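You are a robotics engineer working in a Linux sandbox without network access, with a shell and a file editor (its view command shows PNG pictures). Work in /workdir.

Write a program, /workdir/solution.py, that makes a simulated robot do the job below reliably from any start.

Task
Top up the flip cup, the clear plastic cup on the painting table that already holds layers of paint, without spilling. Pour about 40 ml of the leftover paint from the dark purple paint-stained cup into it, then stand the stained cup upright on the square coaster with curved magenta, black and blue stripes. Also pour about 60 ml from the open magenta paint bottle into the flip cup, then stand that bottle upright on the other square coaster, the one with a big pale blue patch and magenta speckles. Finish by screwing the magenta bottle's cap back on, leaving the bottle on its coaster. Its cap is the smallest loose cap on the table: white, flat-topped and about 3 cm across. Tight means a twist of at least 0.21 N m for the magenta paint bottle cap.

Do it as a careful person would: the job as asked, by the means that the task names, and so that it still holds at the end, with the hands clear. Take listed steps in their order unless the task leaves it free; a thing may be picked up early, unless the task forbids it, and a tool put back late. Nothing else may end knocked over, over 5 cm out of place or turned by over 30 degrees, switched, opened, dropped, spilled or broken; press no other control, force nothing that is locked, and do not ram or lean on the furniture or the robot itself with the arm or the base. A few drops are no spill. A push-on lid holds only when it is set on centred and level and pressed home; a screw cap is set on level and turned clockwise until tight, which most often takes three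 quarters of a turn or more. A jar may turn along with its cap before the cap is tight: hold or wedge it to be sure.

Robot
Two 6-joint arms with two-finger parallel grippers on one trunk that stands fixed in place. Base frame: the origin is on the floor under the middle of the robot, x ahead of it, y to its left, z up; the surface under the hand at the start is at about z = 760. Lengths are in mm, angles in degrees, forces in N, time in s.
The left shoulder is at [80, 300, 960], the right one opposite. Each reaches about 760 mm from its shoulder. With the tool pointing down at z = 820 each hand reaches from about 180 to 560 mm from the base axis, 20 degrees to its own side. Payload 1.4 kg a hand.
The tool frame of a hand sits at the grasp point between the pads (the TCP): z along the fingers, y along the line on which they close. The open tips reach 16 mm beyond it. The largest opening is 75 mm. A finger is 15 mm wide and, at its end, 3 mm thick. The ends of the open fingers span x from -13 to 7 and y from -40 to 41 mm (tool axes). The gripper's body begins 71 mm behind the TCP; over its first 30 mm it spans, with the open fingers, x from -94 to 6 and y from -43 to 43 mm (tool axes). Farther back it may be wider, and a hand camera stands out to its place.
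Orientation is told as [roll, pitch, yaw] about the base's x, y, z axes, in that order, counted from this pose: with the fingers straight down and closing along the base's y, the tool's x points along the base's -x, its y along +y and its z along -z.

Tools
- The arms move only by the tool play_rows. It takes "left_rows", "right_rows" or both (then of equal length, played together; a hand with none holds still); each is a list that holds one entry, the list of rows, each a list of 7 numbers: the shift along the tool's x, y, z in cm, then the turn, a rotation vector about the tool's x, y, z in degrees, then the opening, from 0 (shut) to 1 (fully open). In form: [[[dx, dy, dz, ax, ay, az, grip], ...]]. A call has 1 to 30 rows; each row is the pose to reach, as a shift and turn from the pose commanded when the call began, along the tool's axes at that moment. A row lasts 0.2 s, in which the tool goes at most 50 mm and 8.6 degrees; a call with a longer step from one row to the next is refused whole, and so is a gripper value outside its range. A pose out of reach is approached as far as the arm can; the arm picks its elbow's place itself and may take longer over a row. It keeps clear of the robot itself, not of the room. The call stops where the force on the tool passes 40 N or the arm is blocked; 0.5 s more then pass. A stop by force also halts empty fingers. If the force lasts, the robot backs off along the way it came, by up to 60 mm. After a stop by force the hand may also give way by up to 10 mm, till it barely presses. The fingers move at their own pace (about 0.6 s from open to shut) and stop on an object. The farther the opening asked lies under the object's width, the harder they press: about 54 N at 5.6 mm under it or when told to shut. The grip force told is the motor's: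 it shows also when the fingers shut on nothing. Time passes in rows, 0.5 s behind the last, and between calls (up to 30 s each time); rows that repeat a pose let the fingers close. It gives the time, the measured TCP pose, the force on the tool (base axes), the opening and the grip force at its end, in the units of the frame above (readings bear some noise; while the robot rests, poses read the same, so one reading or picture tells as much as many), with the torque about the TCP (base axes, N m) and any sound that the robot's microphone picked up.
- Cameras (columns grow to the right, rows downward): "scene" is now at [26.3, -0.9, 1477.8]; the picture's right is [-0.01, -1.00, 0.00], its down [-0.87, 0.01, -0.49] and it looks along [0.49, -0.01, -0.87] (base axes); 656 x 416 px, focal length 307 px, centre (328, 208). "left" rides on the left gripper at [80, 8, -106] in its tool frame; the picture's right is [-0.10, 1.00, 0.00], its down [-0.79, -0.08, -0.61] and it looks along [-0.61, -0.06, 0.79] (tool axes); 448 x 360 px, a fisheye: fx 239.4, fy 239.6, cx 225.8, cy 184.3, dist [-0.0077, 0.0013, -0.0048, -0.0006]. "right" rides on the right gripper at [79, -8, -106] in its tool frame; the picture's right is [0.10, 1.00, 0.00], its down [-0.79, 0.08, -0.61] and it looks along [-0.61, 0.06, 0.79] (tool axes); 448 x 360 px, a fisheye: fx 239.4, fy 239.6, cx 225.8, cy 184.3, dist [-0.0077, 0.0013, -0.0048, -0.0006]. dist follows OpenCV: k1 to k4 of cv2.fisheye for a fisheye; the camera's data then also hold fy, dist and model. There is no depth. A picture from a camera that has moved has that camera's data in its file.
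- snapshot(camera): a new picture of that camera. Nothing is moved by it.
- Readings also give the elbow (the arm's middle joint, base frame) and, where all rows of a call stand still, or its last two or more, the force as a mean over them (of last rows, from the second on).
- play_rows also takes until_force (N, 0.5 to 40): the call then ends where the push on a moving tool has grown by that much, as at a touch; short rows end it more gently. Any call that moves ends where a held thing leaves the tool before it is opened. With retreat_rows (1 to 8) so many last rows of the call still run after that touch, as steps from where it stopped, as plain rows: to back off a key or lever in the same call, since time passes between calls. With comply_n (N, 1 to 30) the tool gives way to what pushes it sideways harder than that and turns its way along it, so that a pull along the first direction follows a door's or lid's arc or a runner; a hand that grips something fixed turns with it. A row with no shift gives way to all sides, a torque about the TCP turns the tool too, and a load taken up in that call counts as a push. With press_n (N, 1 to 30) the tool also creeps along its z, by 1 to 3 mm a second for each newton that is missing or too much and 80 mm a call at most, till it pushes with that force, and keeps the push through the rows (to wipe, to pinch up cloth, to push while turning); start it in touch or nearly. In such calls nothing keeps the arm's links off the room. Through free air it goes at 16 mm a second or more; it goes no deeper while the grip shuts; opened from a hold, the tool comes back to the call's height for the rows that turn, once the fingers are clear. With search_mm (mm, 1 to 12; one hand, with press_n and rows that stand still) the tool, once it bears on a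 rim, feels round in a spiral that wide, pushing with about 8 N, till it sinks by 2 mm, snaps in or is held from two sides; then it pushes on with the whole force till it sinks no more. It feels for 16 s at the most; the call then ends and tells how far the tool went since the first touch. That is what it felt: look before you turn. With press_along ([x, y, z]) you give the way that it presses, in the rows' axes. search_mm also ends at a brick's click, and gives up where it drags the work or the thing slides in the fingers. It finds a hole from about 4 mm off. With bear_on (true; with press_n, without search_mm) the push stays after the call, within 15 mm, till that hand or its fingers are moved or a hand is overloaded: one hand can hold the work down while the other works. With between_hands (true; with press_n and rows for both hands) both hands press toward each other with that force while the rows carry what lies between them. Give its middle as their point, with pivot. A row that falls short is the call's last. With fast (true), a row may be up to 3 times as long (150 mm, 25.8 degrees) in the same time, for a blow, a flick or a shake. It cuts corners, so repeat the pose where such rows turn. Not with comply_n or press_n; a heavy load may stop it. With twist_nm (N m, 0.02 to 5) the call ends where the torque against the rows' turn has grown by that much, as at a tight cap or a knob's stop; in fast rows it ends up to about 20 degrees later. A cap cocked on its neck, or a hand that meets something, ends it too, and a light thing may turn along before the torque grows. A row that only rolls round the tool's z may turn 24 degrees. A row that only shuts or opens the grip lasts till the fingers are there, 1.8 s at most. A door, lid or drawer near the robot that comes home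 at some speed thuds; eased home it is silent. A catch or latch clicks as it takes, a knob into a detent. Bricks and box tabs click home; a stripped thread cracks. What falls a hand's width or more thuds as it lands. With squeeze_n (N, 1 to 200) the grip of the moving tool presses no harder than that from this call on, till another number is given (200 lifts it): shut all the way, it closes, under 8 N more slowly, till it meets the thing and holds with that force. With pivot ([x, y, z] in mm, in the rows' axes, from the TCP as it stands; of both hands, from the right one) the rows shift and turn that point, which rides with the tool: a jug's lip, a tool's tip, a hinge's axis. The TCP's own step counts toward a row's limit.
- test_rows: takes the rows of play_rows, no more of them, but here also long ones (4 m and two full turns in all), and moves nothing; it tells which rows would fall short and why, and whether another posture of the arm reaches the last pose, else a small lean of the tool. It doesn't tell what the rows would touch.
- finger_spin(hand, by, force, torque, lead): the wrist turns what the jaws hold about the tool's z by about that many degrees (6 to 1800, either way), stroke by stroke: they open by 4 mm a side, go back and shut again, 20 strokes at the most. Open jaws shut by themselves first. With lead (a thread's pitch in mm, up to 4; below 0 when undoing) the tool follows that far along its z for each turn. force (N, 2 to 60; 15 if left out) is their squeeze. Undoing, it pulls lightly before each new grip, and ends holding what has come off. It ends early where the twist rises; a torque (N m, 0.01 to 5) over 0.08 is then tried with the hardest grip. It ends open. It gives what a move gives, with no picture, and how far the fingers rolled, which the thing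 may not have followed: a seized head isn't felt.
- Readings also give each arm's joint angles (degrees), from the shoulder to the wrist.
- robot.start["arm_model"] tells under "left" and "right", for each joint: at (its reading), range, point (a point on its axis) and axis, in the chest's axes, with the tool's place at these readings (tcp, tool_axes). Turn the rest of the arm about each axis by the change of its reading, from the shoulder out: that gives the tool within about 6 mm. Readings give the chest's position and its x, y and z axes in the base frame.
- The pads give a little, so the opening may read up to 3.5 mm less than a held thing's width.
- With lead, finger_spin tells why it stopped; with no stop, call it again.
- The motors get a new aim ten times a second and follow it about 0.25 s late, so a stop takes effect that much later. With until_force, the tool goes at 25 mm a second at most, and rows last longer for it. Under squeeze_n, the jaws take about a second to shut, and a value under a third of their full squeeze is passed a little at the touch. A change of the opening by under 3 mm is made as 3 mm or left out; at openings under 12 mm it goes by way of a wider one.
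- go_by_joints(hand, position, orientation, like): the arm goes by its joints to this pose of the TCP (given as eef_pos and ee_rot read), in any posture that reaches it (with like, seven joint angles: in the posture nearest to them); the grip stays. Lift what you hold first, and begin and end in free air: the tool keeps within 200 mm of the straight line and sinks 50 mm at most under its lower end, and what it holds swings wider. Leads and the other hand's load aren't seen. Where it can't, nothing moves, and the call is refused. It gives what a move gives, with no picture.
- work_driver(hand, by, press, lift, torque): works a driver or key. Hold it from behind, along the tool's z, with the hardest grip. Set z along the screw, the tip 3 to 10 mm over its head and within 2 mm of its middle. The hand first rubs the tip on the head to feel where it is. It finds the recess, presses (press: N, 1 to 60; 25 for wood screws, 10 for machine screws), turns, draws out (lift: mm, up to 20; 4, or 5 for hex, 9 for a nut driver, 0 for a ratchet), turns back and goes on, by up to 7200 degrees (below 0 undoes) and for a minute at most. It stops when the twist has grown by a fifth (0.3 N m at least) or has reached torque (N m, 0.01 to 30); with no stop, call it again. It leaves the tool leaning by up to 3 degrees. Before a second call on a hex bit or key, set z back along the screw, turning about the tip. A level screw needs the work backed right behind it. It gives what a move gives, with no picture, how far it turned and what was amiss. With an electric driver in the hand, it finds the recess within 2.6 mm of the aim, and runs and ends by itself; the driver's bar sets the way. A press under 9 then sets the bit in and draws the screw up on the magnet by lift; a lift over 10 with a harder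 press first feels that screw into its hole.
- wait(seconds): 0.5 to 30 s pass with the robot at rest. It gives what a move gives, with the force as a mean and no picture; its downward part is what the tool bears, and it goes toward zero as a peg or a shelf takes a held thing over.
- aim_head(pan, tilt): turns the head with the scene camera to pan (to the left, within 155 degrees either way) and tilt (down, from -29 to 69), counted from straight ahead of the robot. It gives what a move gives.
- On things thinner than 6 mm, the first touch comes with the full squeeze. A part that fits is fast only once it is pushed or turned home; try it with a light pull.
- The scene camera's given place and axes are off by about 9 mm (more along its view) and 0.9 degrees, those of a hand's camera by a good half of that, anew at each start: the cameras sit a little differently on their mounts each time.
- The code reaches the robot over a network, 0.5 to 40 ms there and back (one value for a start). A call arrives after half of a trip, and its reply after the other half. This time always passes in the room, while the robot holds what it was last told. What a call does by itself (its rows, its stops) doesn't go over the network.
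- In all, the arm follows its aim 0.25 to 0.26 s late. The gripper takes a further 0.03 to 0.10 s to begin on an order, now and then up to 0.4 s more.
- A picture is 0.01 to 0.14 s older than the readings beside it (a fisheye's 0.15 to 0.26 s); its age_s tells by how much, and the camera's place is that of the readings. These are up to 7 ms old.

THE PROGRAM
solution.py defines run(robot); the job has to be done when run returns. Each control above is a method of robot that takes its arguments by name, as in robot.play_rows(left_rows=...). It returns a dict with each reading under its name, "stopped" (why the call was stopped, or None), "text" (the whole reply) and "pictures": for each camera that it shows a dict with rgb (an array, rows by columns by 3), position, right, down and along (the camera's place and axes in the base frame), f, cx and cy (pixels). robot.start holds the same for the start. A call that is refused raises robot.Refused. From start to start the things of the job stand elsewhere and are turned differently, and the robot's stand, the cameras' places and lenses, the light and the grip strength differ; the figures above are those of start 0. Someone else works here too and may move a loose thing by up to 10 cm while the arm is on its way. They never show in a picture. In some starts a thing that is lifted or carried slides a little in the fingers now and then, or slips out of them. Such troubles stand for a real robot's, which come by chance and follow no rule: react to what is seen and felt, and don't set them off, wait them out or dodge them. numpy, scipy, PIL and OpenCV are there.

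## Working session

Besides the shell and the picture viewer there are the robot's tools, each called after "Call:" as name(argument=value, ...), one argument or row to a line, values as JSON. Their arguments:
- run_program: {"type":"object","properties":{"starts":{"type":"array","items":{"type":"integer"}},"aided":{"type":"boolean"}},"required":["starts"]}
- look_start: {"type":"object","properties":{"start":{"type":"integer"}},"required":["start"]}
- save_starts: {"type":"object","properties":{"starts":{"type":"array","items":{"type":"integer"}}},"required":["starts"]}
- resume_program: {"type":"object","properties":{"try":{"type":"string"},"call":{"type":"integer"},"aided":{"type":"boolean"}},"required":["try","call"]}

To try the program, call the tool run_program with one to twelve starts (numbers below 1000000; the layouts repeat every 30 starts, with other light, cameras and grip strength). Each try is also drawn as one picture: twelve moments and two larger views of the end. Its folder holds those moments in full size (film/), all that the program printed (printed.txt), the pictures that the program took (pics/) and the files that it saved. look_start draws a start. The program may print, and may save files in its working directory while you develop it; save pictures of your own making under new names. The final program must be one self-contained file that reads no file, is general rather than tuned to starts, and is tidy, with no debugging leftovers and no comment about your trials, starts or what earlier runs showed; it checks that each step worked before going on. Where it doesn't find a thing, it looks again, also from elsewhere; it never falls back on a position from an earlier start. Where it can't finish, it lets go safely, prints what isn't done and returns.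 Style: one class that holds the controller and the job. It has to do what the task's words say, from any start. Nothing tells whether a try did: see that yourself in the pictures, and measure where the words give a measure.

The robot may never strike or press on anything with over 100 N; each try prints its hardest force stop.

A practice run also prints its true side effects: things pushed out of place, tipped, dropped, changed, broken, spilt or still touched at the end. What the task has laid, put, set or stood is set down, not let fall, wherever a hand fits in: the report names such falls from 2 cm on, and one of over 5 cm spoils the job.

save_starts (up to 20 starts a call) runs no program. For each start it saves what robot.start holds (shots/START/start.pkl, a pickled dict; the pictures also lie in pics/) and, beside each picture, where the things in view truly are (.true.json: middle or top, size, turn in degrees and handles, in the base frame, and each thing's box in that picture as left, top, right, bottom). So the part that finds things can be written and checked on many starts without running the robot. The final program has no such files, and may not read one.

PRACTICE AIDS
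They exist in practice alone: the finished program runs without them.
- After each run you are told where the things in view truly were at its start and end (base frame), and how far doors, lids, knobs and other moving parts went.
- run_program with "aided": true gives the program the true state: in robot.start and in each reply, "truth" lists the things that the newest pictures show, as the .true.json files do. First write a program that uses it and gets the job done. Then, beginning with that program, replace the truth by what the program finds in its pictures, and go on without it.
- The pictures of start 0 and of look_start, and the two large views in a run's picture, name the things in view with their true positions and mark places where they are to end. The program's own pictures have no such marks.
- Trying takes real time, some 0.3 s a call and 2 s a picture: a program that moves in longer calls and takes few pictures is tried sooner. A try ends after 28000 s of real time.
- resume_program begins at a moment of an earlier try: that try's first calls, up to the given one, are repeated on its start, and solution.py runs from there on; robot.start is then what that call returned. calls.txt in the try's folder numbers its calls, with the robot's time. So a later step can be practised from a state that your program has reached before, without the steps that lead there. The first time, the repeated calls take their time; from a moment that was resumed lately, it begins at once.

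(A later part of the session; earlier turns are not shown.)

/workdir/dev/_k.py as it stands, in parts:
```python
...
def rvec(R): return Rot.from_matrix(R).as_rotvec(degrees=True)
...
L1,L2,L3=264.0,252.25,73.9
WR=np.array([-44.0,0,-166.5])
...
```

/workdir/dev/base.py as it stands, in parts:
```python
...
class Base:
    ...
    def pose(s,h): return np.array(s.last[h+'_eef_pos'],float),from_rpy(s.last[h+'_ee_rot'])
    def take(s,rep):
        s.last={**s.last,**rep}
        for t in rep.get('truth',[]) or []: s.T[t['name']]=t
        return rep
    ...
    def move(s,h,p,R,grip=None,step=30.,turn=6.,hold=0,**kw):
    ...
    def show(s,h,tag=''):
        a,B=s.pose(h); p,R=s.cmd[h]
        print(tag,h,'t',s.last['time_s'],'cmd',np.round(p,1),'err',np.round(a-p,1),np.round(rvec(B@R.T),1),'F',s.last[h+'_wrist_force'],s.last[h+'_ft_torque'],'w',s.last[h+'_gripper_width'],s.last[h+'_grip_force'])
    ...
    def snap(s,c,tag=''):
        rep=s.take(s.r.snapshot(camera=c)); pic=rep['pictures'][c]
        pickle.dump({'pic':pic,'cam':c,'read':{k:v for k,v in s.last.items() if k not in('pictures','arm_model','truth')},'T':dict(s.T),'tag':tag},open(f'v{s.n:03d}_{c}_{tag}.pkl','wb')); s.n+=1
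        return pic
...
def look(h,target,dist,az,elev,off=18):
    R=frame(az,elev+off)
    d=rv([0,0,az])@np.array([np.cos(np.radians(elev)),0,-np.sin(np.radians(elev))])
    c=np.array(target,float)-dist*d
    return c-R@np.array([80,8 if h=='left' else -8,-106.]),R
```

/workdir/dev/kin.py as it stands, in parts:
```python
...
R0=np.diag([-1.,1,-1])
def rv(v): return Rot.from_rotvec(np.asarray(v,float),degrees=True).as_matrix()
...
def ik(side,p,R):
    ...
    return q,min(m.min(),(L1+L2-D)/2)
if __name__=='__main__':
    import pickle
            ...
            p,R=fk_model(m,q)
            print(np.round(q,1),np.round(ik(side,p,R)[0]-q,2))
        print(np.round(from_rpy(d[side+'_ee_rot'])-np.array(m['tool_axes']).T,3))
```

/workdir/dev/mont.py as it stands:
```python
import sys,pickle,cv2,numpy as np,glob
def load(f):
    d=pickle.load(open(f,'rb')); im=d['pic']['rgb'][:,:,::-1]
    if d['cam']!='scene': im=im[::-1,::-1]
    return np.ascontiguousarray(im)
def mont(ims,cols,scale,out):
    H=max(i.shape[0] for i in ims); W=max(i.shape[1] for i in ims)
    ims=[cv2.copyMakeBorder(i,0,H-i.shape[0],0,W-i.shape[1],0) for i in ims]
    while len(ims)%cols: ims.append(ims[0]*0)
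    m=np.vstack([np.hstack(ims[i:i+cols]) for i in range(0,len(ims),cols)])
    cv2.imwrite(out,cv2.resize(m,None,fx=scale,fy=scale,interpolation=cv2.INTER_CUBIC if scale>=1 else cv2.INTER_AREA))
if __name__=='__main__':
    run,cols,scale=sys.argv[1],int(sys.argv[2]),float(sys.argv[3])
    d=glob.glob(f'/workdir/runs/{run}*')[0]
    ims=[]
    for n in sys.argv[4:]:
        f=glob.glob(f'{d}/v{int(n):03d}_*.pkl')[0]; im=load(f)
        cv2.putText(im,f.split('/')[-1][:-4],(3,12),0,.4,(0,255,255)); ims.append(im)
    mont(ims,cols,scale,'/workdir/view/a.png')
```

```bash
cd /workdir/dev; cat > t4.py <<'E'
from kin import *; from lay import *
def frame(az,pitch,roll=0): return rv([0,0,az])@rv([0,pitch-90,0])@R0@rv([0,0,roll])
def pour(lip,th,phi,psi,G,h,H,r):
    d=np.array([np.cos(np.radians(phi)),np.sin(np.radians(phi)),0])
    Q=rv(np.cross([0,0,1],d)*th)
    return lip-Q@(d*r+[0,0,H-h]),Q@rv([0,0,psi])@G
for name,hand,G,h,H,r,ths in(('cup','left',frame(0,40,180),38,124,44,(0,20,40,55,70,85,95)),('bot','right',frame(0,12),105,170,12,(0,30,50,65,80,95,110))):
  for i in(0,8,9,15):
    L=LAY[i]; print(name,i,L['flip'])
    print('phi\\rel',*[f'{a:4d}' for a in range(-180,180,15)])
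    for phi in range(-180,180,20):
        row=[]
        for rel in range(-180,180,15):
            m=[ik(hand,*pour(np.array([*L['flip'],905+max(0,ths[3]-t)*1.5]),t,phi,phi+rel,G,h,H,r))[1] for t in ths]
            row.append(f'{min(m):3.0f}*' if min(m)>3 else f'{min(m[2:]):3.0f} ' if min(m[2:])>3 else '   .')
        if any(x!='   .' for x in row): print(f'{phi:7d}',*row)
E
python3 t4.py | sed 's/    \./  ./g; s/  */ /g' | head -150
```

```text
cup 0 [590. -34.]
phi\rel -180 -165 -150 -135 -120 -105 -90 -75 -60 -45 -30 -15 0 15 30 45 60 75 90 105 120 135 150 165
 -160 . . . . . . . . . . . . . . . . . 7 . . . . . .
 -140 . . . . . . . . . . . . . . . . 10 . . . . . . .
 -120 . . . . . . . . . . . . . . . 5 . . . . . . . .
 60 . . . . . . . . . 9 . . . . . . . . . . . . . .
 80 . . . . . . . . 8 . . . . . . . . . . . . . . .
cup 8 [561. -50.]
phi\rel -180 -165 -150 -135 -120 -105 -90 -75 -60 -45 -30 -15 0 15 30 45 60 75 90 105 120 135 150 165
 -180 . . . . . . . . . . . . . . . . . . 9 . . . . .
 -160 . . . . . . . . . . . . . . . . . 11 . . . . . .
 -140 . . . . . . . . . . . . . . . . 8 . . . . . . .
 60 . . . . . . . . . 12 . . . . . . . . . . . . . .
 80 . . . . . . . . 10 . . . . . . . . . . . . . . .
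cup 9 [612. -30.]
phi\rel -180 -165 -150 -135 -120 -105 -90 -75 -60 -45 -30 -15 0 15 30 45 60 75 90 105 120 135 150 165
 -140 . . . . . . . . . . . . . . . . 4 . . . . . . .
 -120 . . . . . . . . . . . . . . . 6 . . . . . . . .
 60 . . . . . . . . . 6 . . . . . . . . . . . . . .
cup 15 [482. 65.]
phi\rel -180 -165 -150 -135 -120 -105 -90 -75 -60 -45 -30 -15 0 15 30 45 60 75 90 105 120 135 150 165
 -180 . . . . . . . . . . . . . . . . 7 3* 13* . . . . .
 -160 . . . . . . . . . . . . . . . 16 15* 8* . . . . . .
 -140 . . . . . . . . . . . . . . 21 26* 17 . . . . . . .
 -120 . . . . . . . . . . . . . 10* 20* 12 . . . . . . . .
 60 . . . . . . . . . 10 17* 14* . . . . . . . . . . . .
 80 . . . . . . . . 16 23* 24 . . . . . . . . . . . . .
 100 . . . . . . . 5* 19* 18 . . . . . . . . . . . . . .
 120 . . . . . . 11* 7* 10 . . . . . . . . . . . . . . .
 140 . . . . . . 24 . . . . . . . . . . . . . . . . .
 160 . . . . . . . . . . . . . . . . . . 23 . . . . .
bot 0 [590. -34.]
phi\rel -180 -165 -150 -135 -120 -105 -90 -75 -60 -45 -30 -15 0 15 30 45 60 75 90 105 120 135 150 165
 -180 . . . . . . 11* . . . . . . . . . . . . . . . . .
 -140 . . . . . . . . . . . . . . . . . . 6 . . . . .
 -120 . . . . . . . . . . . . . . . . . . 15* . . . . .
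 -100 . . . . . . . . . . . . . . . . . . 11* . . . . .
 -80 . . . . . . . . . . . . . . . 3* . 5* 9* . . . . .
 -60 . . . . . . . . . . . . . . 13* 20* 14* 9* 7* . . . . .
 -40 . . . . . . . . . . . . . . . 18* 31* 16* 4* . . . . .
 -20 . . . . . . . . . . . . . . . . 9* 17* . . . . . .
 80 . . . . . . . 24* 24* . . . . . . . . . . . . . . .
 100 . . . . . . 6* 14* 24* 28* . . . . . . . . . . . . . .
 120 . . . . . . 8* 8* 10* 14* 4* . . . . . . . . . . . . .
 140 . . . . . . 10* 3* . . . . . . . . . . . . . . . .
 160 . . . . . . 12* . . . . . . . . . . . . . . . . .
bot 8 [561. -50.]
phi\rel -180 -165 -150 -135 -120 -105 -90 -75 -60 -45 -30 -15 0 15 30 45 60 75 90 105 120 135 150 165
 -180 . . . . . . 14* . . . . . . . . . . . . . . . . .
 -140 . . . . . . . . . . . . . . . . . . 8 . . . . .
 -120 . . . . . . . . . . . . . . . . . . 15* . . . . .
 -100 . . . . . . . . . . . . . . . . . . 11* . . . . .
 -80 . . . . . . . . . . . . . . 6 3* . 5* 7* . . . . .
 -60 . . . . . . . . . . . . . . 19* 21* 14* 10* 7* . . . . .
 -40 . . . . . . . . . . . . . . 4* 33* 32* 17* 4* . . . . .
 -20 . . . . . . . . . . . . . . . . 23* 16* . . . . . .
 60 . . . . . . . 8* . . . . . . . . . . . . . . . .
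 80 . . . . . . . 23* 26* 11* . . . . . . . . . . . . . .
 100 . . . . . . 5* 14* 25* 36* 13* . . . . . . . . . . . . .
 120 . . . . . . 7* 8* 10* 14* 13* . . . . . . . . . . . . .
 140 . . . . . . 8* 3* . . . . . . . . . . . . . . . .
 160 . . . . . . 12* . . . . . . . . . . . . . . . . .
bot 9 [612. -30.]
phi\rel -180 -165 -150 -135 -120 -105 -90 -75 -60 -45 -30 -15 0 15 30 45 60 75 90 105 120 135 150 165
 -180 . . . . . 3* 18 . . . . . . . . . . . . . . . . .
 -120 . . . . . . . . . . . . . . . . . . 15* . . . . .
 -100 . . . . . . . . . . . . . . . . . . 11* . . . . .
 -80 . . . . . . . . . . . . . . . 3* . 5* 9* . . . . .
 -60 . . . . . . . . . . . . . . . 21* 14* 10* 7* . . . . .
 -40 . . . . . . . . . . . . . . . 7* 31* 17* 4* . . . . .
 -20 . . . . . . . . . . . . . . . . . 17* . . . . . .
 80 . . . . . . . 25* 15* . . . . . . . . . . . . . . .
 100 . . . . . . 6* 13* 23* 18* . . . . . . . . . . . . . .
 120 . . . . . . 8* 8* 9* 13* . . . . . . . . . . . . . .
 140 . . . . . . 10* 3* . . . . . . . . . . . . . . . .
 160 . . . . . . 12* . . . . . . . . . . . . . . . . .
bot 15 [482. 65.]
phi\rel -180 -165 -150 -135 -120 -105 -90 -75 -60 -45 -30 -15 0 15 30 45 60 75 90 105 120 135 150 165
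 -180 . . . . . . 13* . . . . . . . . . . . . . . . . .
 -160 . . . . . . 6* . . . . . . . . . . . . . . . . .
 -120 . . . . . . . . . . . . . . . . . . 13 . . . . .
 -100 . . . . . . . . . . . . . . . . . . 14* . . . . .
 -80 . . . . . . . . . . . . . . . . . . 9* . . . . .
 -60 . . . . . . . . . . . . . . 12 8* 6* 6* 6* . . . . .
 -40 . . . . . . . . . . . . . . 23* 27* 18* 11* 6* . . . . .
 -20 . . . . . . . . . . . . . . . 25* 32* 20* 3* . . . . .
 0 . . . . . . . . . . . . . . . . 9* 11* . . . . . .
 80 . . . . . . . 10* 4* . . . . . . . . . . . . . . .
 100 . . . . . . . 21* 30* 22* . . . . . . . . . . . . . .
 120 . . . . . . 6* 12* 20* 29* 21* . . . . . . . . . . . . .
 140 . . . . . . 6* 6* 7* 9* 7* . . . . . . . . . . . . .
 160 . . . . . . 9* . . . . . . . . . . . . . . . . .
```

```bash
cd /workdir/dev; cat > t5.py <<'E'
from kin import *; from lay import *
def frame(az,pitch,roll=0): return rv([0,0,az])@rv([0,pitch-90,0])@R0@rv([0,0,roll])
def pour(lip,th,phi,psi,G,g,H,r):
    d=np.array([np.cos(np.radians(phi)),np.sin(np.radians(phi)),0])
    Q=rv(np.cross([0,0,1],d)*th); Z=rv([0,0,psi])
    return lip+Q@(Z@g-d*r-[0,0,H]),Q@Z@G
for name,G,g in(('pinch left',rv([-7,0,0])@frame(0,62),[0,43,118]),('pinch right',rv([7,0,0])@frame(0,62),[0,-43,118]),('side',frame(0,28),[-6,0,38])):
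  for i in(0,9):
    L=LAY[i]; print(name,i,L['flip'])
    rels=range(60,301,15)
    print('psi\\rel',*[f'{a:3d}' for a in rels])
    for psi in range(-100,41,15):
        row=[]
        for rel in rels:
            m=[ik('left',*pour(np.array([*L['flip'],905+max(0,55-t)*1.5]),t,psi+rel,psi,G,np.array(g),124,44))[1] for t in (0,20,40,55,70,85,95)]
            row.append(f'{min(m):2.0f}*' if min(m)>3 else f'{min(m[2:]):2.0f} ' if min(m[2:])>3 else ' . ')
        if any(x!=' . ' for x in row): print(f'{psi:7d}',*row)
E
python3 t5.py
```

```text
pinch left 0 [590. -34.]
psi\rel  60  75  90 105 120 135 150 165 180 195 210 225 240 255 270 285 300
    -55  .   .   .   .   .   .   .   .   .   .   .   .   4   .   .   .   . 
    -40  .   .   .   .   .   5   .   .   .   .   .   .   6   .   .   .   . 
    -25  .   .   .   .   5   .   .   .   .   .   .   .   3   .   .   .   . 
    -10  .   .   9   8   .   .   .   .   .   .   .   .   .   .   .   .   . 
      5  .   5  13   3   .   .   .   .   .   .   .   .   .   .   .   .   . 
     20  .   7   9   .   .   .   .   .   .   .   .   .   .   .   .   .   . 
     35  .   8   6   .   .   .   .   .   .   .   .   .   .   .   .   .   . 
pinch left 9 [612. -30.]
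psi\rel  60  75  90 105 120 135 150 165 180 195 210 225 240 255 270 285 300
    -40  .   .   .   .   .   .   3   .   .   .   .   5   .   .   .   .   . 
    -25  .   .   .   .   4   .   .   .   .   .   .   6   .   .   .   .   . 
    -10  .   .   .  11   4   .   .   .   .   .   .   5   .   .   .   .   . 
      5  .   .  14   7   .   .   .   .   .   .   .   .   .   .   .   .   . 
     20  .   7  13   4   .   .   .   .   .   .   .   .   .   .   .   .   . 
     35  .   8  10   .   .   .   .   .   .   .   .   .   .   .   .   .   . 
pinch right 0 [590. -34.]
psi\rel  60  75  90 105 120 135 150 165 180 195 210 225 240 255 270 285 300
   -100  .   .   .   .   .   .   .   .   .   .   .   .   .   .   6   8   . 
    -85  .   .   .   .   .   .   .   .   .   .   .   .   .   .   9   7   . 
    -70  .   .   .   .   .   .   .   .   .   .   .   .   .   3  13   5   . 
    -55  .   .   .   .   .   .   .   .   .   .   .   .   .   7   9   .   . 
    -40  .   .   .   .   .   .   .   .   .   .   .   .   4   3   .   .   . 
    -25  .   .   .   .   6   .   .   .   .   .   .   5   .   .   .   .   . 
    -10  .   .   .   .   4   .   .   .   .   .   .   .   .   .   .   .   . 
pinch right 9 [612. -30.]
psi\rel  60  75  90 105 120 135 150 165 180 195 210 225 240 255 270 285 300
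   -100  .   .   .   .   .   .   .   .   .   .   .   .   .   .   9   8   . 
    -85  .   .   .   .   .   .   .   .   .   .   .   .   .   .  12   7   . 
    -70  .   .   .   .   .   .   .   .   .   .   .   .   .   7  15   5   . 
    -55  .   .   .   .   .   3   .   .   .   .   .   .   .  11   3   .   . 
    -40  .   .   .   .   .   6   .   .   .   .   .   .   8   .   .   .   . 
    -25  .   .   .   .   .   6   .   .   .   .   .   .   .   .   .   .   . 
    -10  .   .   .   .   .   4   .   .   .   .   .   .   .   .   .   .   . 
side 0 [590. -34.]
psi\rel  60  75  90 105 120 135 150 165 180 195 210 225 240 255 270 285 300
    -85  .   .   .   .   .   .   .   .   .   .   .   .   .  14  15  13   9 
    -70  .   .  11*  5*  .   .   .   .   .   .   .   .   6*  8* 11* 14* 19*
    -55  .  12* 20*  8*  .   .   .   .   .   .   .   .   .  13* 23* 21* 31*
    -40  .  28* 21* 10*  .   .   .   .   .   .   .   .   .  11* 23* 26* 18*
    -25 17* 26* 23* 11*  .   .   .   .   .   .   .   .   .  10* 22* 29*  . 
    -10 32* 21* 23* 13*  .   .   .   .   .   .   .   .   .   8* 20* 14*  . 
      5 20* 15* 11*  8*  7*  .   .   .   .   .   .   .   .   5* 12*  .   . 
     20 10  14  15  15   .   .   .   .   .   .   .   .   .   .   .   .   . 
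side 9 [612. -30.]
psi\rel  60  75  90 105 120 135 150 165 180 195 210 225 240 255 270 285 300
    -85  .   .   .   .   .   .   .   .   .   .   .   .   .   4   5   3   . 
    -70  .   .  10*  5*  .   .   .   .   .   .   .   .   .  20  22   5*  9*
    -55  .   .  19* 12*  .   .   .   .   .   .   .   .   8* 16* 20* 21* 27*
    -40  .  27* 21* 13*  .   .   .   .   .   .   .   .   5* 15* 23* 26* 12*
    -25  7* 27* 23* 14*  4*  .   .   .   .   .   .   .   .  13* 22* 30*  . 
    -10 25* 22* 23* 16*  7*  .   .   .   .   .   .   .   .  12* 20*  9*  . 
      5 14*  9*  5* 19   .   .   .   .   .   .   .   .   .   8* 14*  .   . 
     20  4   7   9   8   .   .   .   .   .   .   .   .   .   .   .   .   . 
```

```bash
cd /workdir/dev; cat > t6.py <<'E'
from kin import *; from lay import *
from t5h import *
for side in(1,-1):
  for pit in(40,50,60,70,80):
    G=rv([-7*side,0,0])@frame(0,pit); g=np.array([0,43*side,118])
    rels=range(90,286,15) if side==1 else range(75,271,15)
    if pit==40: print('pinch',side,*[f'{a:9d}' for a in rels])
    row=[]
    for rel in rels:
        w=[]
        for i in(0,9,15):
            L=LAY[i]
            w.append(max((min(ik('left',*pour(np.array([*L['flip'],903+max(0,55-t)*1.5]),t,psi+rel,psi,G,g,124,44))[1] for t in (40,60,72,82)),psi) for psi in range(-110,41,10)))
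        m=min(w); row.append(f'{m[0]:4.0f}@{m[1]:4d}')
    print(f'{pit:7d}',*row)
# hold volume against tilt
prof=np.array([[1,27],[20,30],[40,33],[63,37],[80,38.5],[118,43],[124,44]])
z=np.arange(1.5,124,1.);x=np.arange(-45,45,.5);R=np.interp(z,*prof.T)[:,None];wd=2*np.sqrt(np.maximum(R**2-x**2,0))
for t in range(40,86,5):
    a=np.radians(t); print(t,round((wd*((z[:,None]-124)*np.cos(a)-(x-44)*np.sin(a)<0)).sum()*.5/1000),end='; ')
print()
prof=np.array([[1,27.5],[127,27.5],[135,25],[156,11],[170,11]])
z=np.arange(1.5,170,1.);R=np.interp(z,*prof.T)[:,None];wd=2*np.sqrt(np.maximum(R**2-x**2,0))
for t in range(50,116,5):
    a=np.radians(t); print(t,round((wd*((z[:,None]-170)*np.cos(a)-(x-11)*np.sin(a)<0)).sum()*.5/1000),end='; ')
E
sed -n '1,6p' t5.py > t5h.py; python3 t6.py
```

```text
pinch 1        90       105       120       135       150       165       180       195       210       225       240       255       270       285
     40   17@ -40  -12@ -40  -27@ -40  -36@ -50  -40@ -90  -42@ -90  -47@ -90  -48@-100  -42@ -40  -28@ -40   -8@ -30   21@ -10   11@ -40   -6@ -40
     50   17@ -30   -8@ -30  -21@ -30  -30@ -40  -35@ -40  -39@ -50  -40@ -50  -37@ -50  -28@ -50  -15@ -50    4@ -20    8@ -40   -7@ -50  -24@ -60
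     60   17@ -20   -3@ -20  -14@ -30  -21@ -30  -25@ -40  -27@ -40  -26@ -40  -21@ -50  -12@ -60    1@ -70    2@ -40  -10@ -50  -24@ -60  -38@ -80
     70   17@ -10    5@ -20   -4@ -20   -8@ -30  -10@ -40  -10@ -40   -7@ -50   -0@ -60    3@ -20   -6@ -30  -17@ -50  -28@ -60  -38@ -90  -46@-110
     80   17@   0   14@ -10   11@ -20   10@ -30   11@ -40    8@  20    1@   0   -8@ -10  -17@ -20  -27@ -40  -35@ -60  -41@ -90  -44@-110  -50@-110
pinch -1        75        90       105       120       135       150       165       180       195       210       225       240       255       270
     40   -6@ -20   11@ -20   21@ -50   -8@ -30  -28@ -20  -42@ -20  -49@ -10  -42@  40  -43@  30  -40@  30  -36@ -10  -27@ -20  -12@ -20   17@ -20
     50  -24@   0   -7@ -10    8@ -20    4@ -30  -15@ -10  -28@ -10  -37@ -10  -39@  40  -39@ -10  -36@ -20  -30@ -20  -21@ -30   -8@ -30   18@ -30
     60  -38@  20  -24@   0  -10@ -10    2@ -20    1@  10  -12@   0  -21@ -10  -26@ -10  -27@ -20  -25@ -20  -21@ -30  -14@ -30   -2@ -30   19@ -40
     70  -46@  40  -38@  30  -28@   0  -17@ -10   -6@ -30    3@ -40   -0@   0   -7@ -10  -10@ -20  -10@ -20   -8@ -30   -4@ -30    5@ -40   19@ -50
     80  -53@  40  -45@  40  -41@  30  -35@   0  -27@ -20  -17@ -40   -8@ -50    1@ -70    9@ -80   11@ -10   10@ -20   11@ -30   13@ -50   19@ -60
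40 317; 45 287; 50 251; 55 212; 60 167; 65 118; 70 73; 75 35; 80 7; 85 0; 
50 336; 55 330; 60 323; 65 312; 70 295; 75 267; 80 214; 85 148; 90 85; 95 30; 100 8; 105 2; 110 0; 115 0; 
```

```bash
cd /workdir/dev; cat > t7.py <<'E'
from kin import *; from lay import *
from t5h import *
np.set_printoptions(precision=0,suppress=True,linewidth=150)
for al in(30,38,45):
  G=frame(0,al,180); g=np.array([0,0,33.])
  for i in(4,7,9,13,15):
    L=LAY[i]; out=[]
    for rels in(range(30,151,8),range(210,331,8)):
        best=max((min(ik('left',*pour(np.array([*L['flip'],903]),t,psi+rel,psi,G,g,124,44))[1] for t in (50,66,82)),psi,rel) for psi in range(-140,81,6) for rel in rels)
        m,psi,rel=best
        print(al,i,round(m),'psi',psi,'rel',rel,*[ik('left',*pour(np.array([*L['flip'],903]),t,psi+rel,psi,G,g,124,44))[0][[1,3,4,5,6]] for t in(50,82)])
E
python3 t7.py
```

```text
30 4 15 psi 22 rel 62 [  60.   60.   11.  109. -103.] [ 48.  76.  -5.  90. -83.]
30 4 14 psi -74 rel 306 [62. 52. 24. 72. 99.] [48. 69.  8. 95. 82.]
30 7 10 psi 4 rel 62 [  68.   46.   17.  105. -107.] [ 55.  63.   1.  85. -86.]
30 7 9 psi -80 rel 298 [ 69.  44.  18.  74. 106.] [55. 62.  1. 95. 85.]
30 9 12 psi 16 rel 62 [  66.   50.   17.  110. -102.] [ 52.  68.  -2.  90. -82.]
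30 9 13 psi -74 rel 298 [ 62.  58.  12.  73. 105.] [50. 72. -3. 93. 85.]
30 13 23 psi 10 rel 54 [ 55.  66.  19. 111. -95.] [ 41.  82.   3.  89. -79.]
30 13 24 psi -98 rel 306 [55. 65. 20. 68. 94.] [41. 81.  3. 91. 78.]
30 15 41 psi 40 rel 54 [ 45.  83.  20. 123. -77.] [ 27. 103.  -4. 106. -67.]
30 15 41 psi -98 rel 306 [44. 84. 20. 57. 77.] [ 27. 103.  -4.  74.  67.]
38 4 14 psi 22 rel 62 [  58.   61.   14.  100. -104.] [ 47.  78.  -7.  80. -84.]
38 4 16 psi -74 rel 298 [ 62.  55.  18.  77. 100.] [48. 75. -6. 96. 82.]
38 7 10 psi 4 rel 70 [  69.   46.   13.  100. -108.] [ 57.  66. -12.  84. -86.]
38 7 9 psi -80 rel 290 [ 69.  45.  14.  79. 107.] [ 57.  66. -12.  95.  86.]
38 9 14 psi 16 rel 62 [  64.   51.   19.  100. -103.] [ 51.  71.  -4.  80. -84.]
38 9 12 psi -74 rel 298 [ 60.  58.  15.  83. 106.] [ 49.  73.  -5. 104.  86.]
38 13 21 psi 10 rel 54 [ 52.  68.  20. 102. -97.] [ 40.  84.  -0.  79. -80.]
38 13 22 psi -98 rel 306 [53. 67. 20. 78. 96.] [ 40.  84.  -0. 101.  80.]
38 15 43 psi 46 rel 54 [ 44.  81.  22. 117. -75.] [ 27. 104.  -8. 102. -65.]
38 15 43 psi -104 rel 306 [44. 81. 22. 63. 75.] [ 27. 104.  -8.  78.  65.]
45 4 15 psi 28 rel 70 [  64.   53.   14.  102. -101.] [ 51.  76. -18.  87. -83.]
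45 4 16 psi -74 rel 298 [ 60.  55.  20.  85. 102.] [ 48.  76.  -8. 105.  83.]
45 7 9 psi 4 rel 70 [  68.   45.   17.   92. -109.] [ 56.  67. -13.  75. -87.]
45 7 9 psi -80 rel 290 [ 68.  44.  18.  87. 108.] [ 56.  67. -13. 104.  87.]
45 9 13 psi 16 rel 70 [  64.   52.   14.   97. -105.] [ 53.  74. -17.  81. -85.]
45 9 11 psi -80 rel 290 [ 66.  48.  16.  81. 103.] [ 54.  72. -16.  97.  84.]
45 13 23 psi 16 rel 70 [ 59.  62.  11. 109. -94.] [ 47.  85. -22.  96. -79.]
45 13 22 psi -104 rel 290 [59. 61. 12. 71. 94.] [ 47.  85. -22.  83.  79.]
45 15 41 psi 46 rel 54 [ 41.  86.  18. 109. -77.] [ 25. 109. -14.  93. -67.]
45 15 41 psi -110 rel 298 [46. 79. 18. 61. 73.] [ 31. 105. -19.  70.  65.]
```

```bash
cd /workdir; cat >> dev/kin.py <<'E'
E
python3 - <<'E'
s=open('/workdir/dev/kin.py').read()
s=s.replace("if __name__","""def fk(side,q):
    s=1 if side=='left' else -1
    A=rv([0,0,-s*q[0]]); up=90-q[1]; fore=up-q[3]+13.75; pit=q[4]+13.75-fore
    d=lambda a:np.array([np.cos(np.radians(a)),0,np.sin(np.radians(a))])
    W=np.array([20.,0,0])+L1*d(up)+L2*d(fore)+L3*d(-pit)
    R=A@rv([0,pit-90,0])@R0@rv([-s*(q[5]-90),0,0])@rv([0,0,-s*q[6]])
    return np.array([60,300*s,960.])+A@W-R@WR,R
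if __name__""",1)
s=s.replace("print(np.round(q,1),","print(np.round(fk(side,q)[0]-p,2),np.round(rvec(fk(side,q)[1]@R.T),2),")
open('/workdir/dev/kin.py','w').write(s)
E
python3 dev/kin.py | head -12
cat >> dev/base.py <<'E'
def follow(s,h,path,grip=None,step=30.,turn=6.,hold=0,**kw):
    ps,g=s.rows(h,path,grip,step,turn); s.grip[h]=g
    ps+=[ps[-1]]*hold
    for i in range(0,len(ps),30):
        p0,R0_=s.cmd[h]
        rows=[[*(R0_.T@(a-p0)/10),*rvec(R0_.T@B),g] for a,B in ps[i:i+30]]
        rep=s.take(s.r.play_rows(**{h+'_rows':[[[float(x) for x in r] for r in rows]]},**kw))
        s.cmd[h]=ps[i:i+30][-1]
        if rep['stopped']:
            print('STOP',rep['stopped']); s.cmd[h]=s.pose(h); break
    s.show(h)
    extra=[l for l in rep['text'].split('\n') if not l.startswith(('left','right','chest','head','time'))]
    if extra: print('   >>',extra)
    return rep
def swing(s,h,p,R,**kw):
    a=ik(h,*s.cmd[h])[0]; b,m=ik(h,np.array(p,float),R); print('swing',np.round(b),round(m))
    n=int(np.abs(a-b).max()/4)+1
    return s.follow(h,[fk(h,a+(b-a)*k/n) for k in range(1,n)]+[(np.array(p,float),R)],**kw)
Base.follow=follow; Base.swing=swing
def pour(lip,th,phi,psi,G,g,H,r):
    d=np.array([np.cos(np.radians(phi)),np.sin(np.radians(phi)),0])
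    Q=rv(np.cross([0,0,1],d)*th); Z=rv([0,0,psi])
    return lip+Q@(Z@g-d*r-[0,0,H]),Q@Z@G
E
cat > dev/e2.py <<'E'
def run(robot):
    b=Base(robot)
    C=lambda n:np.array(b.T[n]['centre'])
    cup,flip,bot,cap=C('paint stained cup'),C('flip cup'),C('magenta paint bottle'),C('magenta paint bottle cap')
    b.move('left',[380,330,1000],frame(0,80)); b.move('right',[380,-310,1000],frame(0,80))
    b.take(robot.aim_head(pan=0,tilt=50)); b.snap('scene','up')
    b.swing('right',*look('right',[*flip[:2],850],300,40,42,12)); time.sleep(.3); b.snap('right','flip')
    psi=-80; R=frame(psi,42,180); d=np.array([np.cos(np.radians(psi)),np.sin(np.radians(psi)),0])
    g=np.array([*cup[:2],794.])
    b.swing('left',g-90*d+[0,0,160],R); time.sleep(.3); b.snap('left','pre')
    b.move('left',g-80*d+[0,0,10],R); time.sleep(.3); b.snap('left','pre'); b.snap('scene','pre')
    b.move('left',g-40*d,R,step=10); time.sleep(.3); b.snap('left','pre')
    b.move('left',g,R,step=10); time.sleep(.3); b.snap('left','at'); b.snap('scene','at'); b.snap('right','at')
    print(b.T['paint stained cup'])
    b.move('left',g,R,grip=0,hold=6,squeeze_n=20); b.snap('left','shut')
    print(b.T['paint stained cup'])
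    b.move('left',g+[0,0,150],R,step=15); time.sleep(.3); b.snap('left','up'); b.snap('scene','up'); b.snap('right','up')
    print(b.T['paint stained cup'])
E
cat > dev/mk.sh <<'E'
cd /workdir; sed '/^if __name__/,$d' dev/kin.py > dev/_k.py; cat dev/_k.py dev/base.py dev/$1.py > solution.py
E
sh dev/mk.sh e2
```

```text
[ 0.09  0.08 -0.1 ] [0.01 0.01 0.  ] [ 0.02 -0.    0.   -0.02  0.02  0.01  0.02]
[-0.13  0.14 -0.11] [ 0.    0.01 -0.  ] [ 0.01  0.01  0.   -0.05  0.04 -0.    0.02]
[-0.07 -0.01 -0.21] [ 0.01  0.01 -0.  ] [-0.01  0.01  0.   -0.06  0.04 -0.01 -0.  ]
[-0.1   0.16 -0.06] [-0.    0.01 -0.  ] [ 0.03 -0.01  0.   -0.    0.03 -0.01  0.04]
[[ 0.    -0.001 -0.001]
 [-0.001 -0.    -0.001]
 [ 0.001 -0.001  0.   ]]
[ 0.06  0.02 -0.14] [0.   0.   0.01] [ 0.   -0.03  0.    0.01  0.02  0.    0.01]
[-0.06  0.09 -0.18] [0. 0. 0.] [-0.02 -0.02  0.   -0.03  0.05  0.01 -0.01]
[-0.07  0.09 -0.19] [0.   0.01 0.  ] [-0.02 -0.02  0.   -0.03  0.04  0.   -0.02]
[-0.18  0.1  -0.1 ] [-0.    0.01  0.  ] [-0.04 -0.02  0.   -0.02  0.04  0.02 -0.03]
[[ 0.    -0.001  0.001]
```

Call:
run_program(
  starts=[0],
  aided=true,
)

```text
start 0: the program ran to its end; ended at 27 s after 24 calls; force stops 0; side effects: leftover cup is still touched; picture: runs/003_start0/film.png
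truly, at the start (base frame, mm): paint stained cup middle [477.0, 259.0, 822.0], turned 174.0 degrees; flip cup middle [590.0, -34.0, 822.0], turned -175.0 degrees; magenta and black coaster middle [327.0, 208.0, 763.0], turned 76.0 degrees; magenta paint bottle middle [579.0, -152.0, 845.0], turned 139.0 degrees; pale blue and magenta coaster middle [441.0, -2.0, 763.0], turned -65.0 degrees; magenta paint bottle cap middle [420.0, -110.0, 768.0], turned -90.0 degrees; toothpick middle [677.0, 255.0, 761.0], turned -66.0 degrees; purple coated stir stick middle [700.0, -350.0, 761.0], turned -4.0 degrees; clean stir stick middle [696.0, -380.0, 761.0], turned -1.0 degrees; clean stir stick middle [692.0, -410.0, 761.0], turned 2.0 degrees; plastic riser middle [718.0, 476.0, 791.0], turned -90.0 degrees; orange stained stir stick middle [668.0, 56.0, 761.0], turned -85.0 degrees; plastic riser middle [739.0, 44.0, 791.0], turned -90.0 degrees
truly, at the end (base frame, mm): paint stained cup middle [479.0, 251.0, 962.0], turned 179.0 degrees; flip cup middle [590.0, -34.0, 822.0], turned -175.0 degrees; magenta and black coaster middle [327.0, 208.0, 763.0], turned 76.0 degrees; magenta paint bottle middle [579.0, -152.0, 845.0], turned 139.0 degrees; pale blue and magenta coaster middle [441.0, -2.0, 763.0], turned -65.0 degrees; magenta paint bottle cap middle [420.0, -110.0, 768.0], turned -90.0 degrees; orange stained stir stick middle [668.0, 56.0, 761.0], turned -85.0 degrees; plastic riser middle [739.0, 44.0, 791.0], turned -90.0 degrees; plastic riser middle [718.0, 476.0, 791.0], turned -90.0 degrees; purple paint bottle cap middle [883.0, -104.0, 1000.0], turned -90.0 degrees; purple coated stir stick middle [700.0, -350.0, 761.0], turned -4.0 degrees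; purple paint bottle middle [883.0, -104.0, 872.0], turned -90.0 degrees; clean stir stick middle [696.0, -380.0, 761.0], turned -1.0 degrees; large canvas middle [900.0, 250.0, 830.0], turned -90.0 degrees; clean stir stick middle [692.0, -410.0, 761.0], turned 2.0 degrees
 left t 1.4 cmd [ 380.  330. 1000.] err [-0.9 -0.5 -5.1] [0.2 1.  0.1] F [-3.9, -1.9, -4.5] [0.06, -0.07, 0.07] w 74.9 0.0
 right t 2.7 cmd [ 380. -310. 1000.] err [-0.5  0.6 -5.2] [-0.2  1.  -0. ] F [3.5, -0.5, -0.9] [0.02, -0.02, 0.01] w 74.9 0.0
swing [ 23.  29.   0.  65.  51.  80. -14.] 26
 right t 7.2 cmd [ 511.4  -89.5 1012. ] err [-2.4 -2.9  1.4] [-0.2  0.1 -0.7] F [-1.4, -2.3, 0.1] [-0.05, 0.12, 0.01] w 74.9 0.1
swing [-28.  43.   0.  72.  84.  45.  64.] 4
 left t 15.1 cmd [461.4 347.6 954. ] err [-0.7 -1.2  1.7] [ 0.9 -0.6 -0.7] F [-3.1, -2.0, 1.8] [0.09, 0.08, -0.1] w 74.9 0.0
 left t 17.2 cmd [463.1 337.8 804. ] err [1.1 3.4 3.7] [ 1.1 -0.8 -0.3] F [-0.8, -0.2, 2.5] [0.05, 0.02, -0.05] w 74.9 0.0
 left t 19.0 cmd [470.1 298.4 794. ] err [2.6 7.3 0. ] [ 1.  -0.9  0.3] F [3.0, 3.7, 0.6] [0.49, -0.03, 0.12] w 74.9 0.0
 left t 20.9 cmd [477. 259. 794.] err [ 3.5  7.3 -0.2] [ 1.  -1.1  0.3] F [3.2, 5.0, 0.5] [0.51, 0.01, 0.04] w 74.9 0.0
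{'name': 'paint stained cup', 'centre': [481.0, 256.0, 822.0], 'size': [92.0, 89.0, 124.0], 'yaw': 179.0, 'tilt': 0, 'foot_top_z': [760.0, 884.0]}
 left t 23.8 cmd [477. 259. 794.] err [2.3 3.1 0.7] [ 0.6 -0.8 -0.2] F [1.4, 1.9, 0.2] [0.06, -0.05, 0.0] w 63.7 16.3
{'name': 'paint stained cup', 'centre': [483.0, 253.0, 822.0], 'size': [92.0, 89.0, 124.0], 'yaw': 179.0, 'tilt': 0, 'foot_top_z': [760.0, 885.0]}
 left t 26.3 cmd [477. 259. 944.] err [-2.8  0.3 -9.5] [ 0.3  1.3 -0. ] F [-1.8, 0.2, -4.5] [-0.01, -0.1, -0.02] w 63.7 15.8
{'name': 'paint stained cup', 'centre': [479.0, 251.0, 962.0], 'size': [92.0, 89.0, 124.0], 'yaw': 179.0, 'tilt': 2, 'foot_top_z': [898.0, 1026.0]}
```

```bash
cd /workdir; python3 dev/mont.py 003 4 .9 1 2 3 5 6 8 9 10 12; python3 -c "
import sys; sys.path.insert(0,'dev')
from mont import *
g=lambda n:load(glob.glob(f'runs/003*/v{n:03d}_*')[0])
mont([g(n)[130:330,60:380] for n in (4,7,11)],3,1.6,'view/b.png')
"
```

```text
(no output)
```

View /workdir/view/a.png

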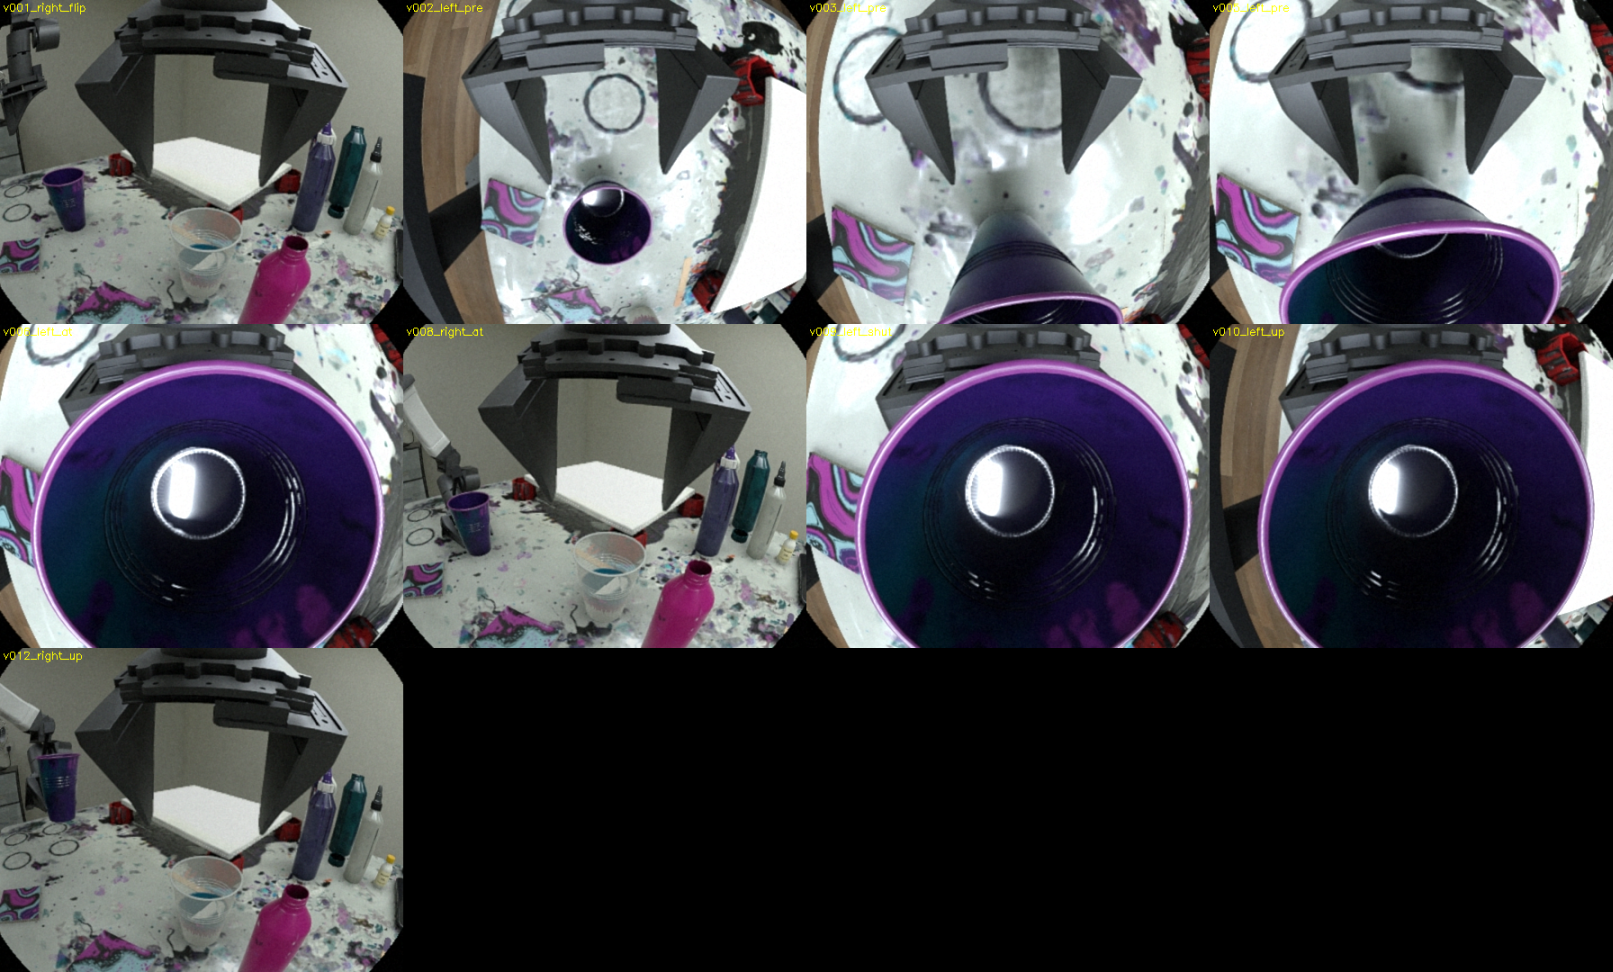

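View /workdir/view/b.png

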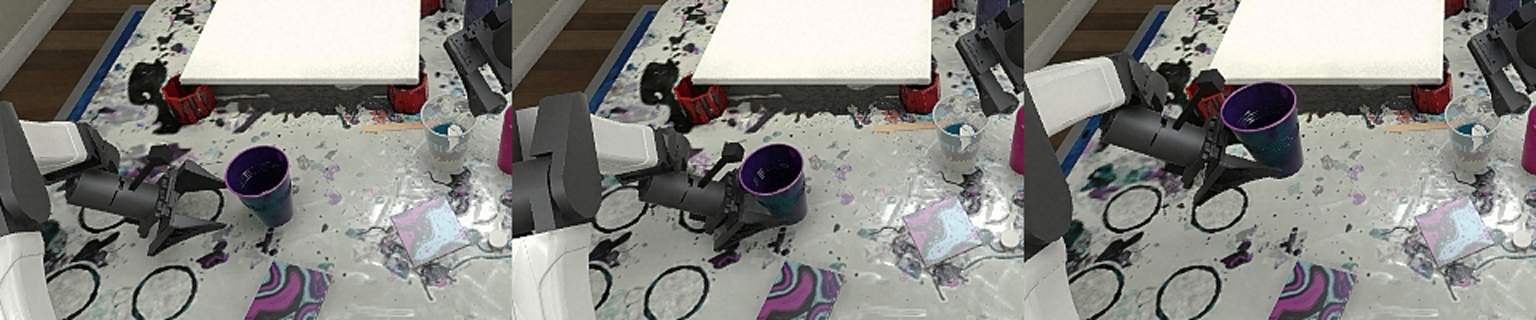

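```bash
cd /workdir; cat > dev/e3.py <<'E'
def run(robot):
    b=Base(robot)
    flip=np.array([590,-34,822.])
    psi=-80; b.cmd['left']=(np.array([477,259,944.]),frame(psi,42,180)); b.grip['left']=0
    b.swing('right',*look('right',[*flip[:2],850],360,50,45,12)); time.sleep(.3); b.snap('right','flip')
    G=frame(0,42,180); g=np.array([0,0,34.]); psi=-78; phi=-140
    d=np.array([np.cos(np.radians(phi)),np.sin(np.radians(phi)),0])
    P=lambda t,dz=0,o=(0,0,0):pour(np.array([*flip[:2],910+dz])-8*d+o,t,phi,psi,G,g,124,44)
    path=[P(15,90,(-60,170,0)),P(40,40,(-20,50,0)),P(52,5)]
    for x in path: print(np.round(ik('left',*x)[0]))
    b.follow('left',path,step=15,turn=3)
    for t in(60,65,68,70,72,74,76,78):
        b.follow('left',[P(t)],turn=1); time.sleep(.3)
        b.snap('left',f'p{t}'); b.snap('right',f'p{t}'); b.snap('scene',f'p{t}')
        r=b.take(robot.wait(seconds=3)); print(t,b.T['paint stained cup'],b.T['flip cup'])
        if t>=72: b.snap('left',f'q{t}')
    b.follow('left',[P(55)],turn=4); time.sleep(1); b.snap('left','back'); b.snap('right','back')
    b.follow('left',path[::-1]+[(np.array([477,259,944.]),frame(psi,42,180))],step=15,turn=3); time.sleep(1); b.snap('left','back'); b.snap('right','back'); b.snap('scene','back')
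    b.swing('right',*look('right',[*flip[:2],850],240,30,48,12)); time.sleep(.3); b.snap('right','flip')
E
sh dev/mk.sh e3
```

```text
(no output)
```

Call:
resume_program(
  try="003_start0",
  call=24,
  aided=true,
)

```text
start 0: the program ran to its end; ended at 87 s after 56 calls; force stops 0; side effects: leftover cup is still touched; picture: runs/004_start0/film.png
truly, at the start (base frame, mm): paint stained cup middle [477.0, 259.0, 822.0], turned 174.0 degrees; flip cup middle [590.0, -34.0, 822.0], turned -175.0 degrees; magenta and black coaster middle [327.0, 208.0, 763.0], turned 76.0 degrees; magenta paint bottle middle [579.0, -152.0, 845.0], turned 139.0 degrees; pale blue and magenta coaster middle [441.0, -2.0, 763.0], turned -65.0 degrees; magenta paint bottle cap middle [420.0, -110.0, 768.0], turned -90.0 degrees; toothpick middle [677.0, 255.0, 761.0], turned -66.0 degrees; purple coated stir stick middle [700.0, -350.0, 761.0], turned -4.0 degrees; clean stir stick middle [696.0, -380.0, 761.0], turned -1.0 degrees; clean stir stick middle [692.0, -410.0, 761.0], turned 2.0 degrees; plastic riser middle [718.0, 476.0, 791.0], turned -90.0 degrees; orange stained stir stick middle [668.0, 56.0, 761.0], turned -85.0 degrees; plastic riser middle [739.0, 44.0, 791.0], turned -90.0 degrees
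truly, at the end (base frame, mm): paint stained cup middle [479.0, 249.0, 962.0], turned -180.0 degrees; flip cup middle [590.0, -34.0, 822.0], turned -176.0 degrees; magenta and black coaster middle [327.0, 208.0, 763.0], turned 76.0 degrees; magenta paint bottle middle [579.0, -152.0, 845.0], turned 139.0 degrees; pale blue and magenta coaster middle [441.0, -2.0, 763.0], turned -65.0 degrees; magenta paint bottle cap middle [420.0, -110.0, 768.0], turned -90.0 degrees; orange stained stir stick middle [668.0, 56.0, 761.0], turned -85.0 degrees; plastic riser middle [739.0, 44.0, 791.0], turned -90.0 degrees; purple paint bottle middle [883.0, -104.0, 872.0], turned -90.0 degrees; plastic riser middle [718.0, 476.0, 791.0], turned -90.0 degrees; purple coated stir stick middle [700.0, -350.0, 761.0], turned -4.0 degrees; clean stir stick middle [696.0, -380.0, 761.0], turned -1.0 degrees; large canvas middle [900.0, 250.0, 830.0], turned -90.0 degrees; clean stir stick middle [692.0, -410.0, 761.0], turned 2.0 degrees; grey paint bottle cap middle [950.0, -230.0, 978.0], turned -90.0 degrees
ft t 51.7 cmd [672.4  35.2 920.6] err [ -0.2   2.9 -12.4] [0.  1.7 0.2] F [7.6, -1.7, -0.6] [-0.08, 0.09, -0.01] w 63.7 16.0
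70 {'name': 'paint stained cup', 'centre': [656.0, 16.0, 910.0], 'size': [92.0, 89.0, 124.0], 'yaw': 154.0, 'tilt': 67, 'foot_top_z': [827.0, 993.0]} {'name': 'flip cup', 'centre': [590.0, -34.0, 822.0], 'size': [92.0, 89.0, 124.0], 'yaw': -176.0, 'tilt': 0, 'foot_top_z': [760.0, 884.0]}
 left t 56.5 cmd [672.1  34.9 924. ] err [ -0.7   3.2 -13.6] [0.  1.7 0.3] F [7.7, -2.5, -2.3] [-0.04, 0.09, -0.05] w 63.7 16.2
72 {'name': 'paint stained cup', 'centre': [654.0, 16.0, 911.0], 'size': [92.0, 89.0, 124.0], 'yaw': 152.0, 'tilt': 69, 'foot_top_z': [829.0, 993.0]} {'name': 'flip cup', 'centre': [590.0, -34.0, 822.0], 'size': [92.0, 89.0, 124.0], 'yaw': -176.0, 'tilt': 0, 'foot_top_z': [760.0, 884.0]}
 left t 61.5 cmd [671.7  34.5 927.5] err [ -0.9   3.  -15.1] [0.3 2.  0.1] F [-0.2, -0.3, -1.8] [-0.09, -0.01, 0.06] w 63.7 15.3
74 {'name': 'paint stained cup', 'centre': [654.0, 15.0, 913.0], 'size': [92.0, 89.0, 124.0], 'yaw': 150.0, 'tilt': 71, 'foot_top_z': [832.0, 994.0]} {'name': 'flip cup', 'centre': [590.0, -34.0, 822.0], 'size': [92.0, 89.0, 124.0], 'yaw': -176.0, 'tilt': 0, 'foot_top_z': [760.0, 884.0]}
 left t 66.5 cmd [671.2  34.1 930.9] err [ -0.5   2.8 -15.7] [0.3 2.2 0. ] F [6.1, -2.4, -1.3] [-0.05, 0.1, -0.03] w 63.7 16.3
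76 {'name': 'paint stained cup', 'centre': [653.0, 14.0, 914.0], 'size': [92.0, 89.0, 124.0], 'yaw': 148.0, 'tilt': 73, 'foot_top_z': [834.0, 993.0]} {'name': 'flip cup', 'centre': [590.0, -34.0, 822.0], 'size': [92.0, 89.0, 124.0], 'yaw': -176.0, 'tilt': 0, 'foot_top_z': [760.0, 884.0]}
 left t 71.3 cmd [670.6  33.6 934.3] err [ -1.8   2.6 -16.3] [0.5 1.9 0.3] F [8.1, -2.3, -2.3] [-0.04, 0.12, -0.06] w 63.7 16.6
78 {'name': 'paint stained cup', 'centre': [651.0, 13.0, 915.0], 'size': [92.0, 89.0, 124.0], 'yaw': 146.0, 'tilt': 75, 'foot_top_z': [837.0, 993.0]} {'name': 'flip cup', 'centre': [590.0, -34.0, 822.0], 'size': [92.0, 89.0, 124.0], 'yaw': -176.0, 'tilt': 0, 'foot_top_z': [760.0, 884.0]}
 left t 76.9 cmd [671.9  34.8 894.4] err [-2.9  0.1  2.3] [ 0.8 -0.3 -0.1] F [-5.3, 2.1, 0.2] [0.01, -0.08, 0.05] w 63.7 16.5
 left t 83.4 cmd [477. 259. 944.] err [ -1.    0.2 -10. ] [ 1.3  1.1 -0.2] F [-2.5, -1.9, -2.2] [0.15, 0.03, 0.03] w 63.7 17.0
swing [27. 58.  0. 21. 71. 89. -3.] 0
 right t 86.4 cmd [552.8 -46.2 976.6] err [ 0.4  0.4 -6.2] [-0.3  0.8  0.8] F [-0.9, -1.5, 0.3] [0.01, -0.03, 0.04] w 74.9 0.0
```

```bash
cd /workdir; ls runs/004_start0 | grep pkl | tr '\n' ' '; python3 dev/mont.py 004 4 .9 1 7 10 13 16 17 20 21 24 25 28 31
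```

```text
v000_right_flip.pkl v001_left_p60.pkl v002_right_p60.pkl v003_scene_p60.pkl v004_left_p65.pkl v005_right_p65.pkl v006_scene_p65.pkl v007_left_p68.pkl v008_right_p68.pkl v009_scene_p68.pkl v010_left_p70.pkl v011_right_p70.pkl v012_scene_p70.pkl v013_left_p72.pkl v014_right_p72.pkl v015_scene_p72.pkl v016_left_q72.pkl v017_left_p74.pkl v018_right_p74.pkl v019_scene_p74.pkl v020_left_q74.pkl v021_left_p76.pkl v022_right_p76.pkl v023_scene_p76.pkl v024_left_q76.pkl v025_left_p78.pkl v026_right_p78.pkl v027_scene_p78.pkl v028_left_q78.pkl v029_left_back.pkl v030_right_back.pkl v031_left_back.pkl v032_right_back.pkl v033_scene_back.pkl v034_right_flip.pkl 
```

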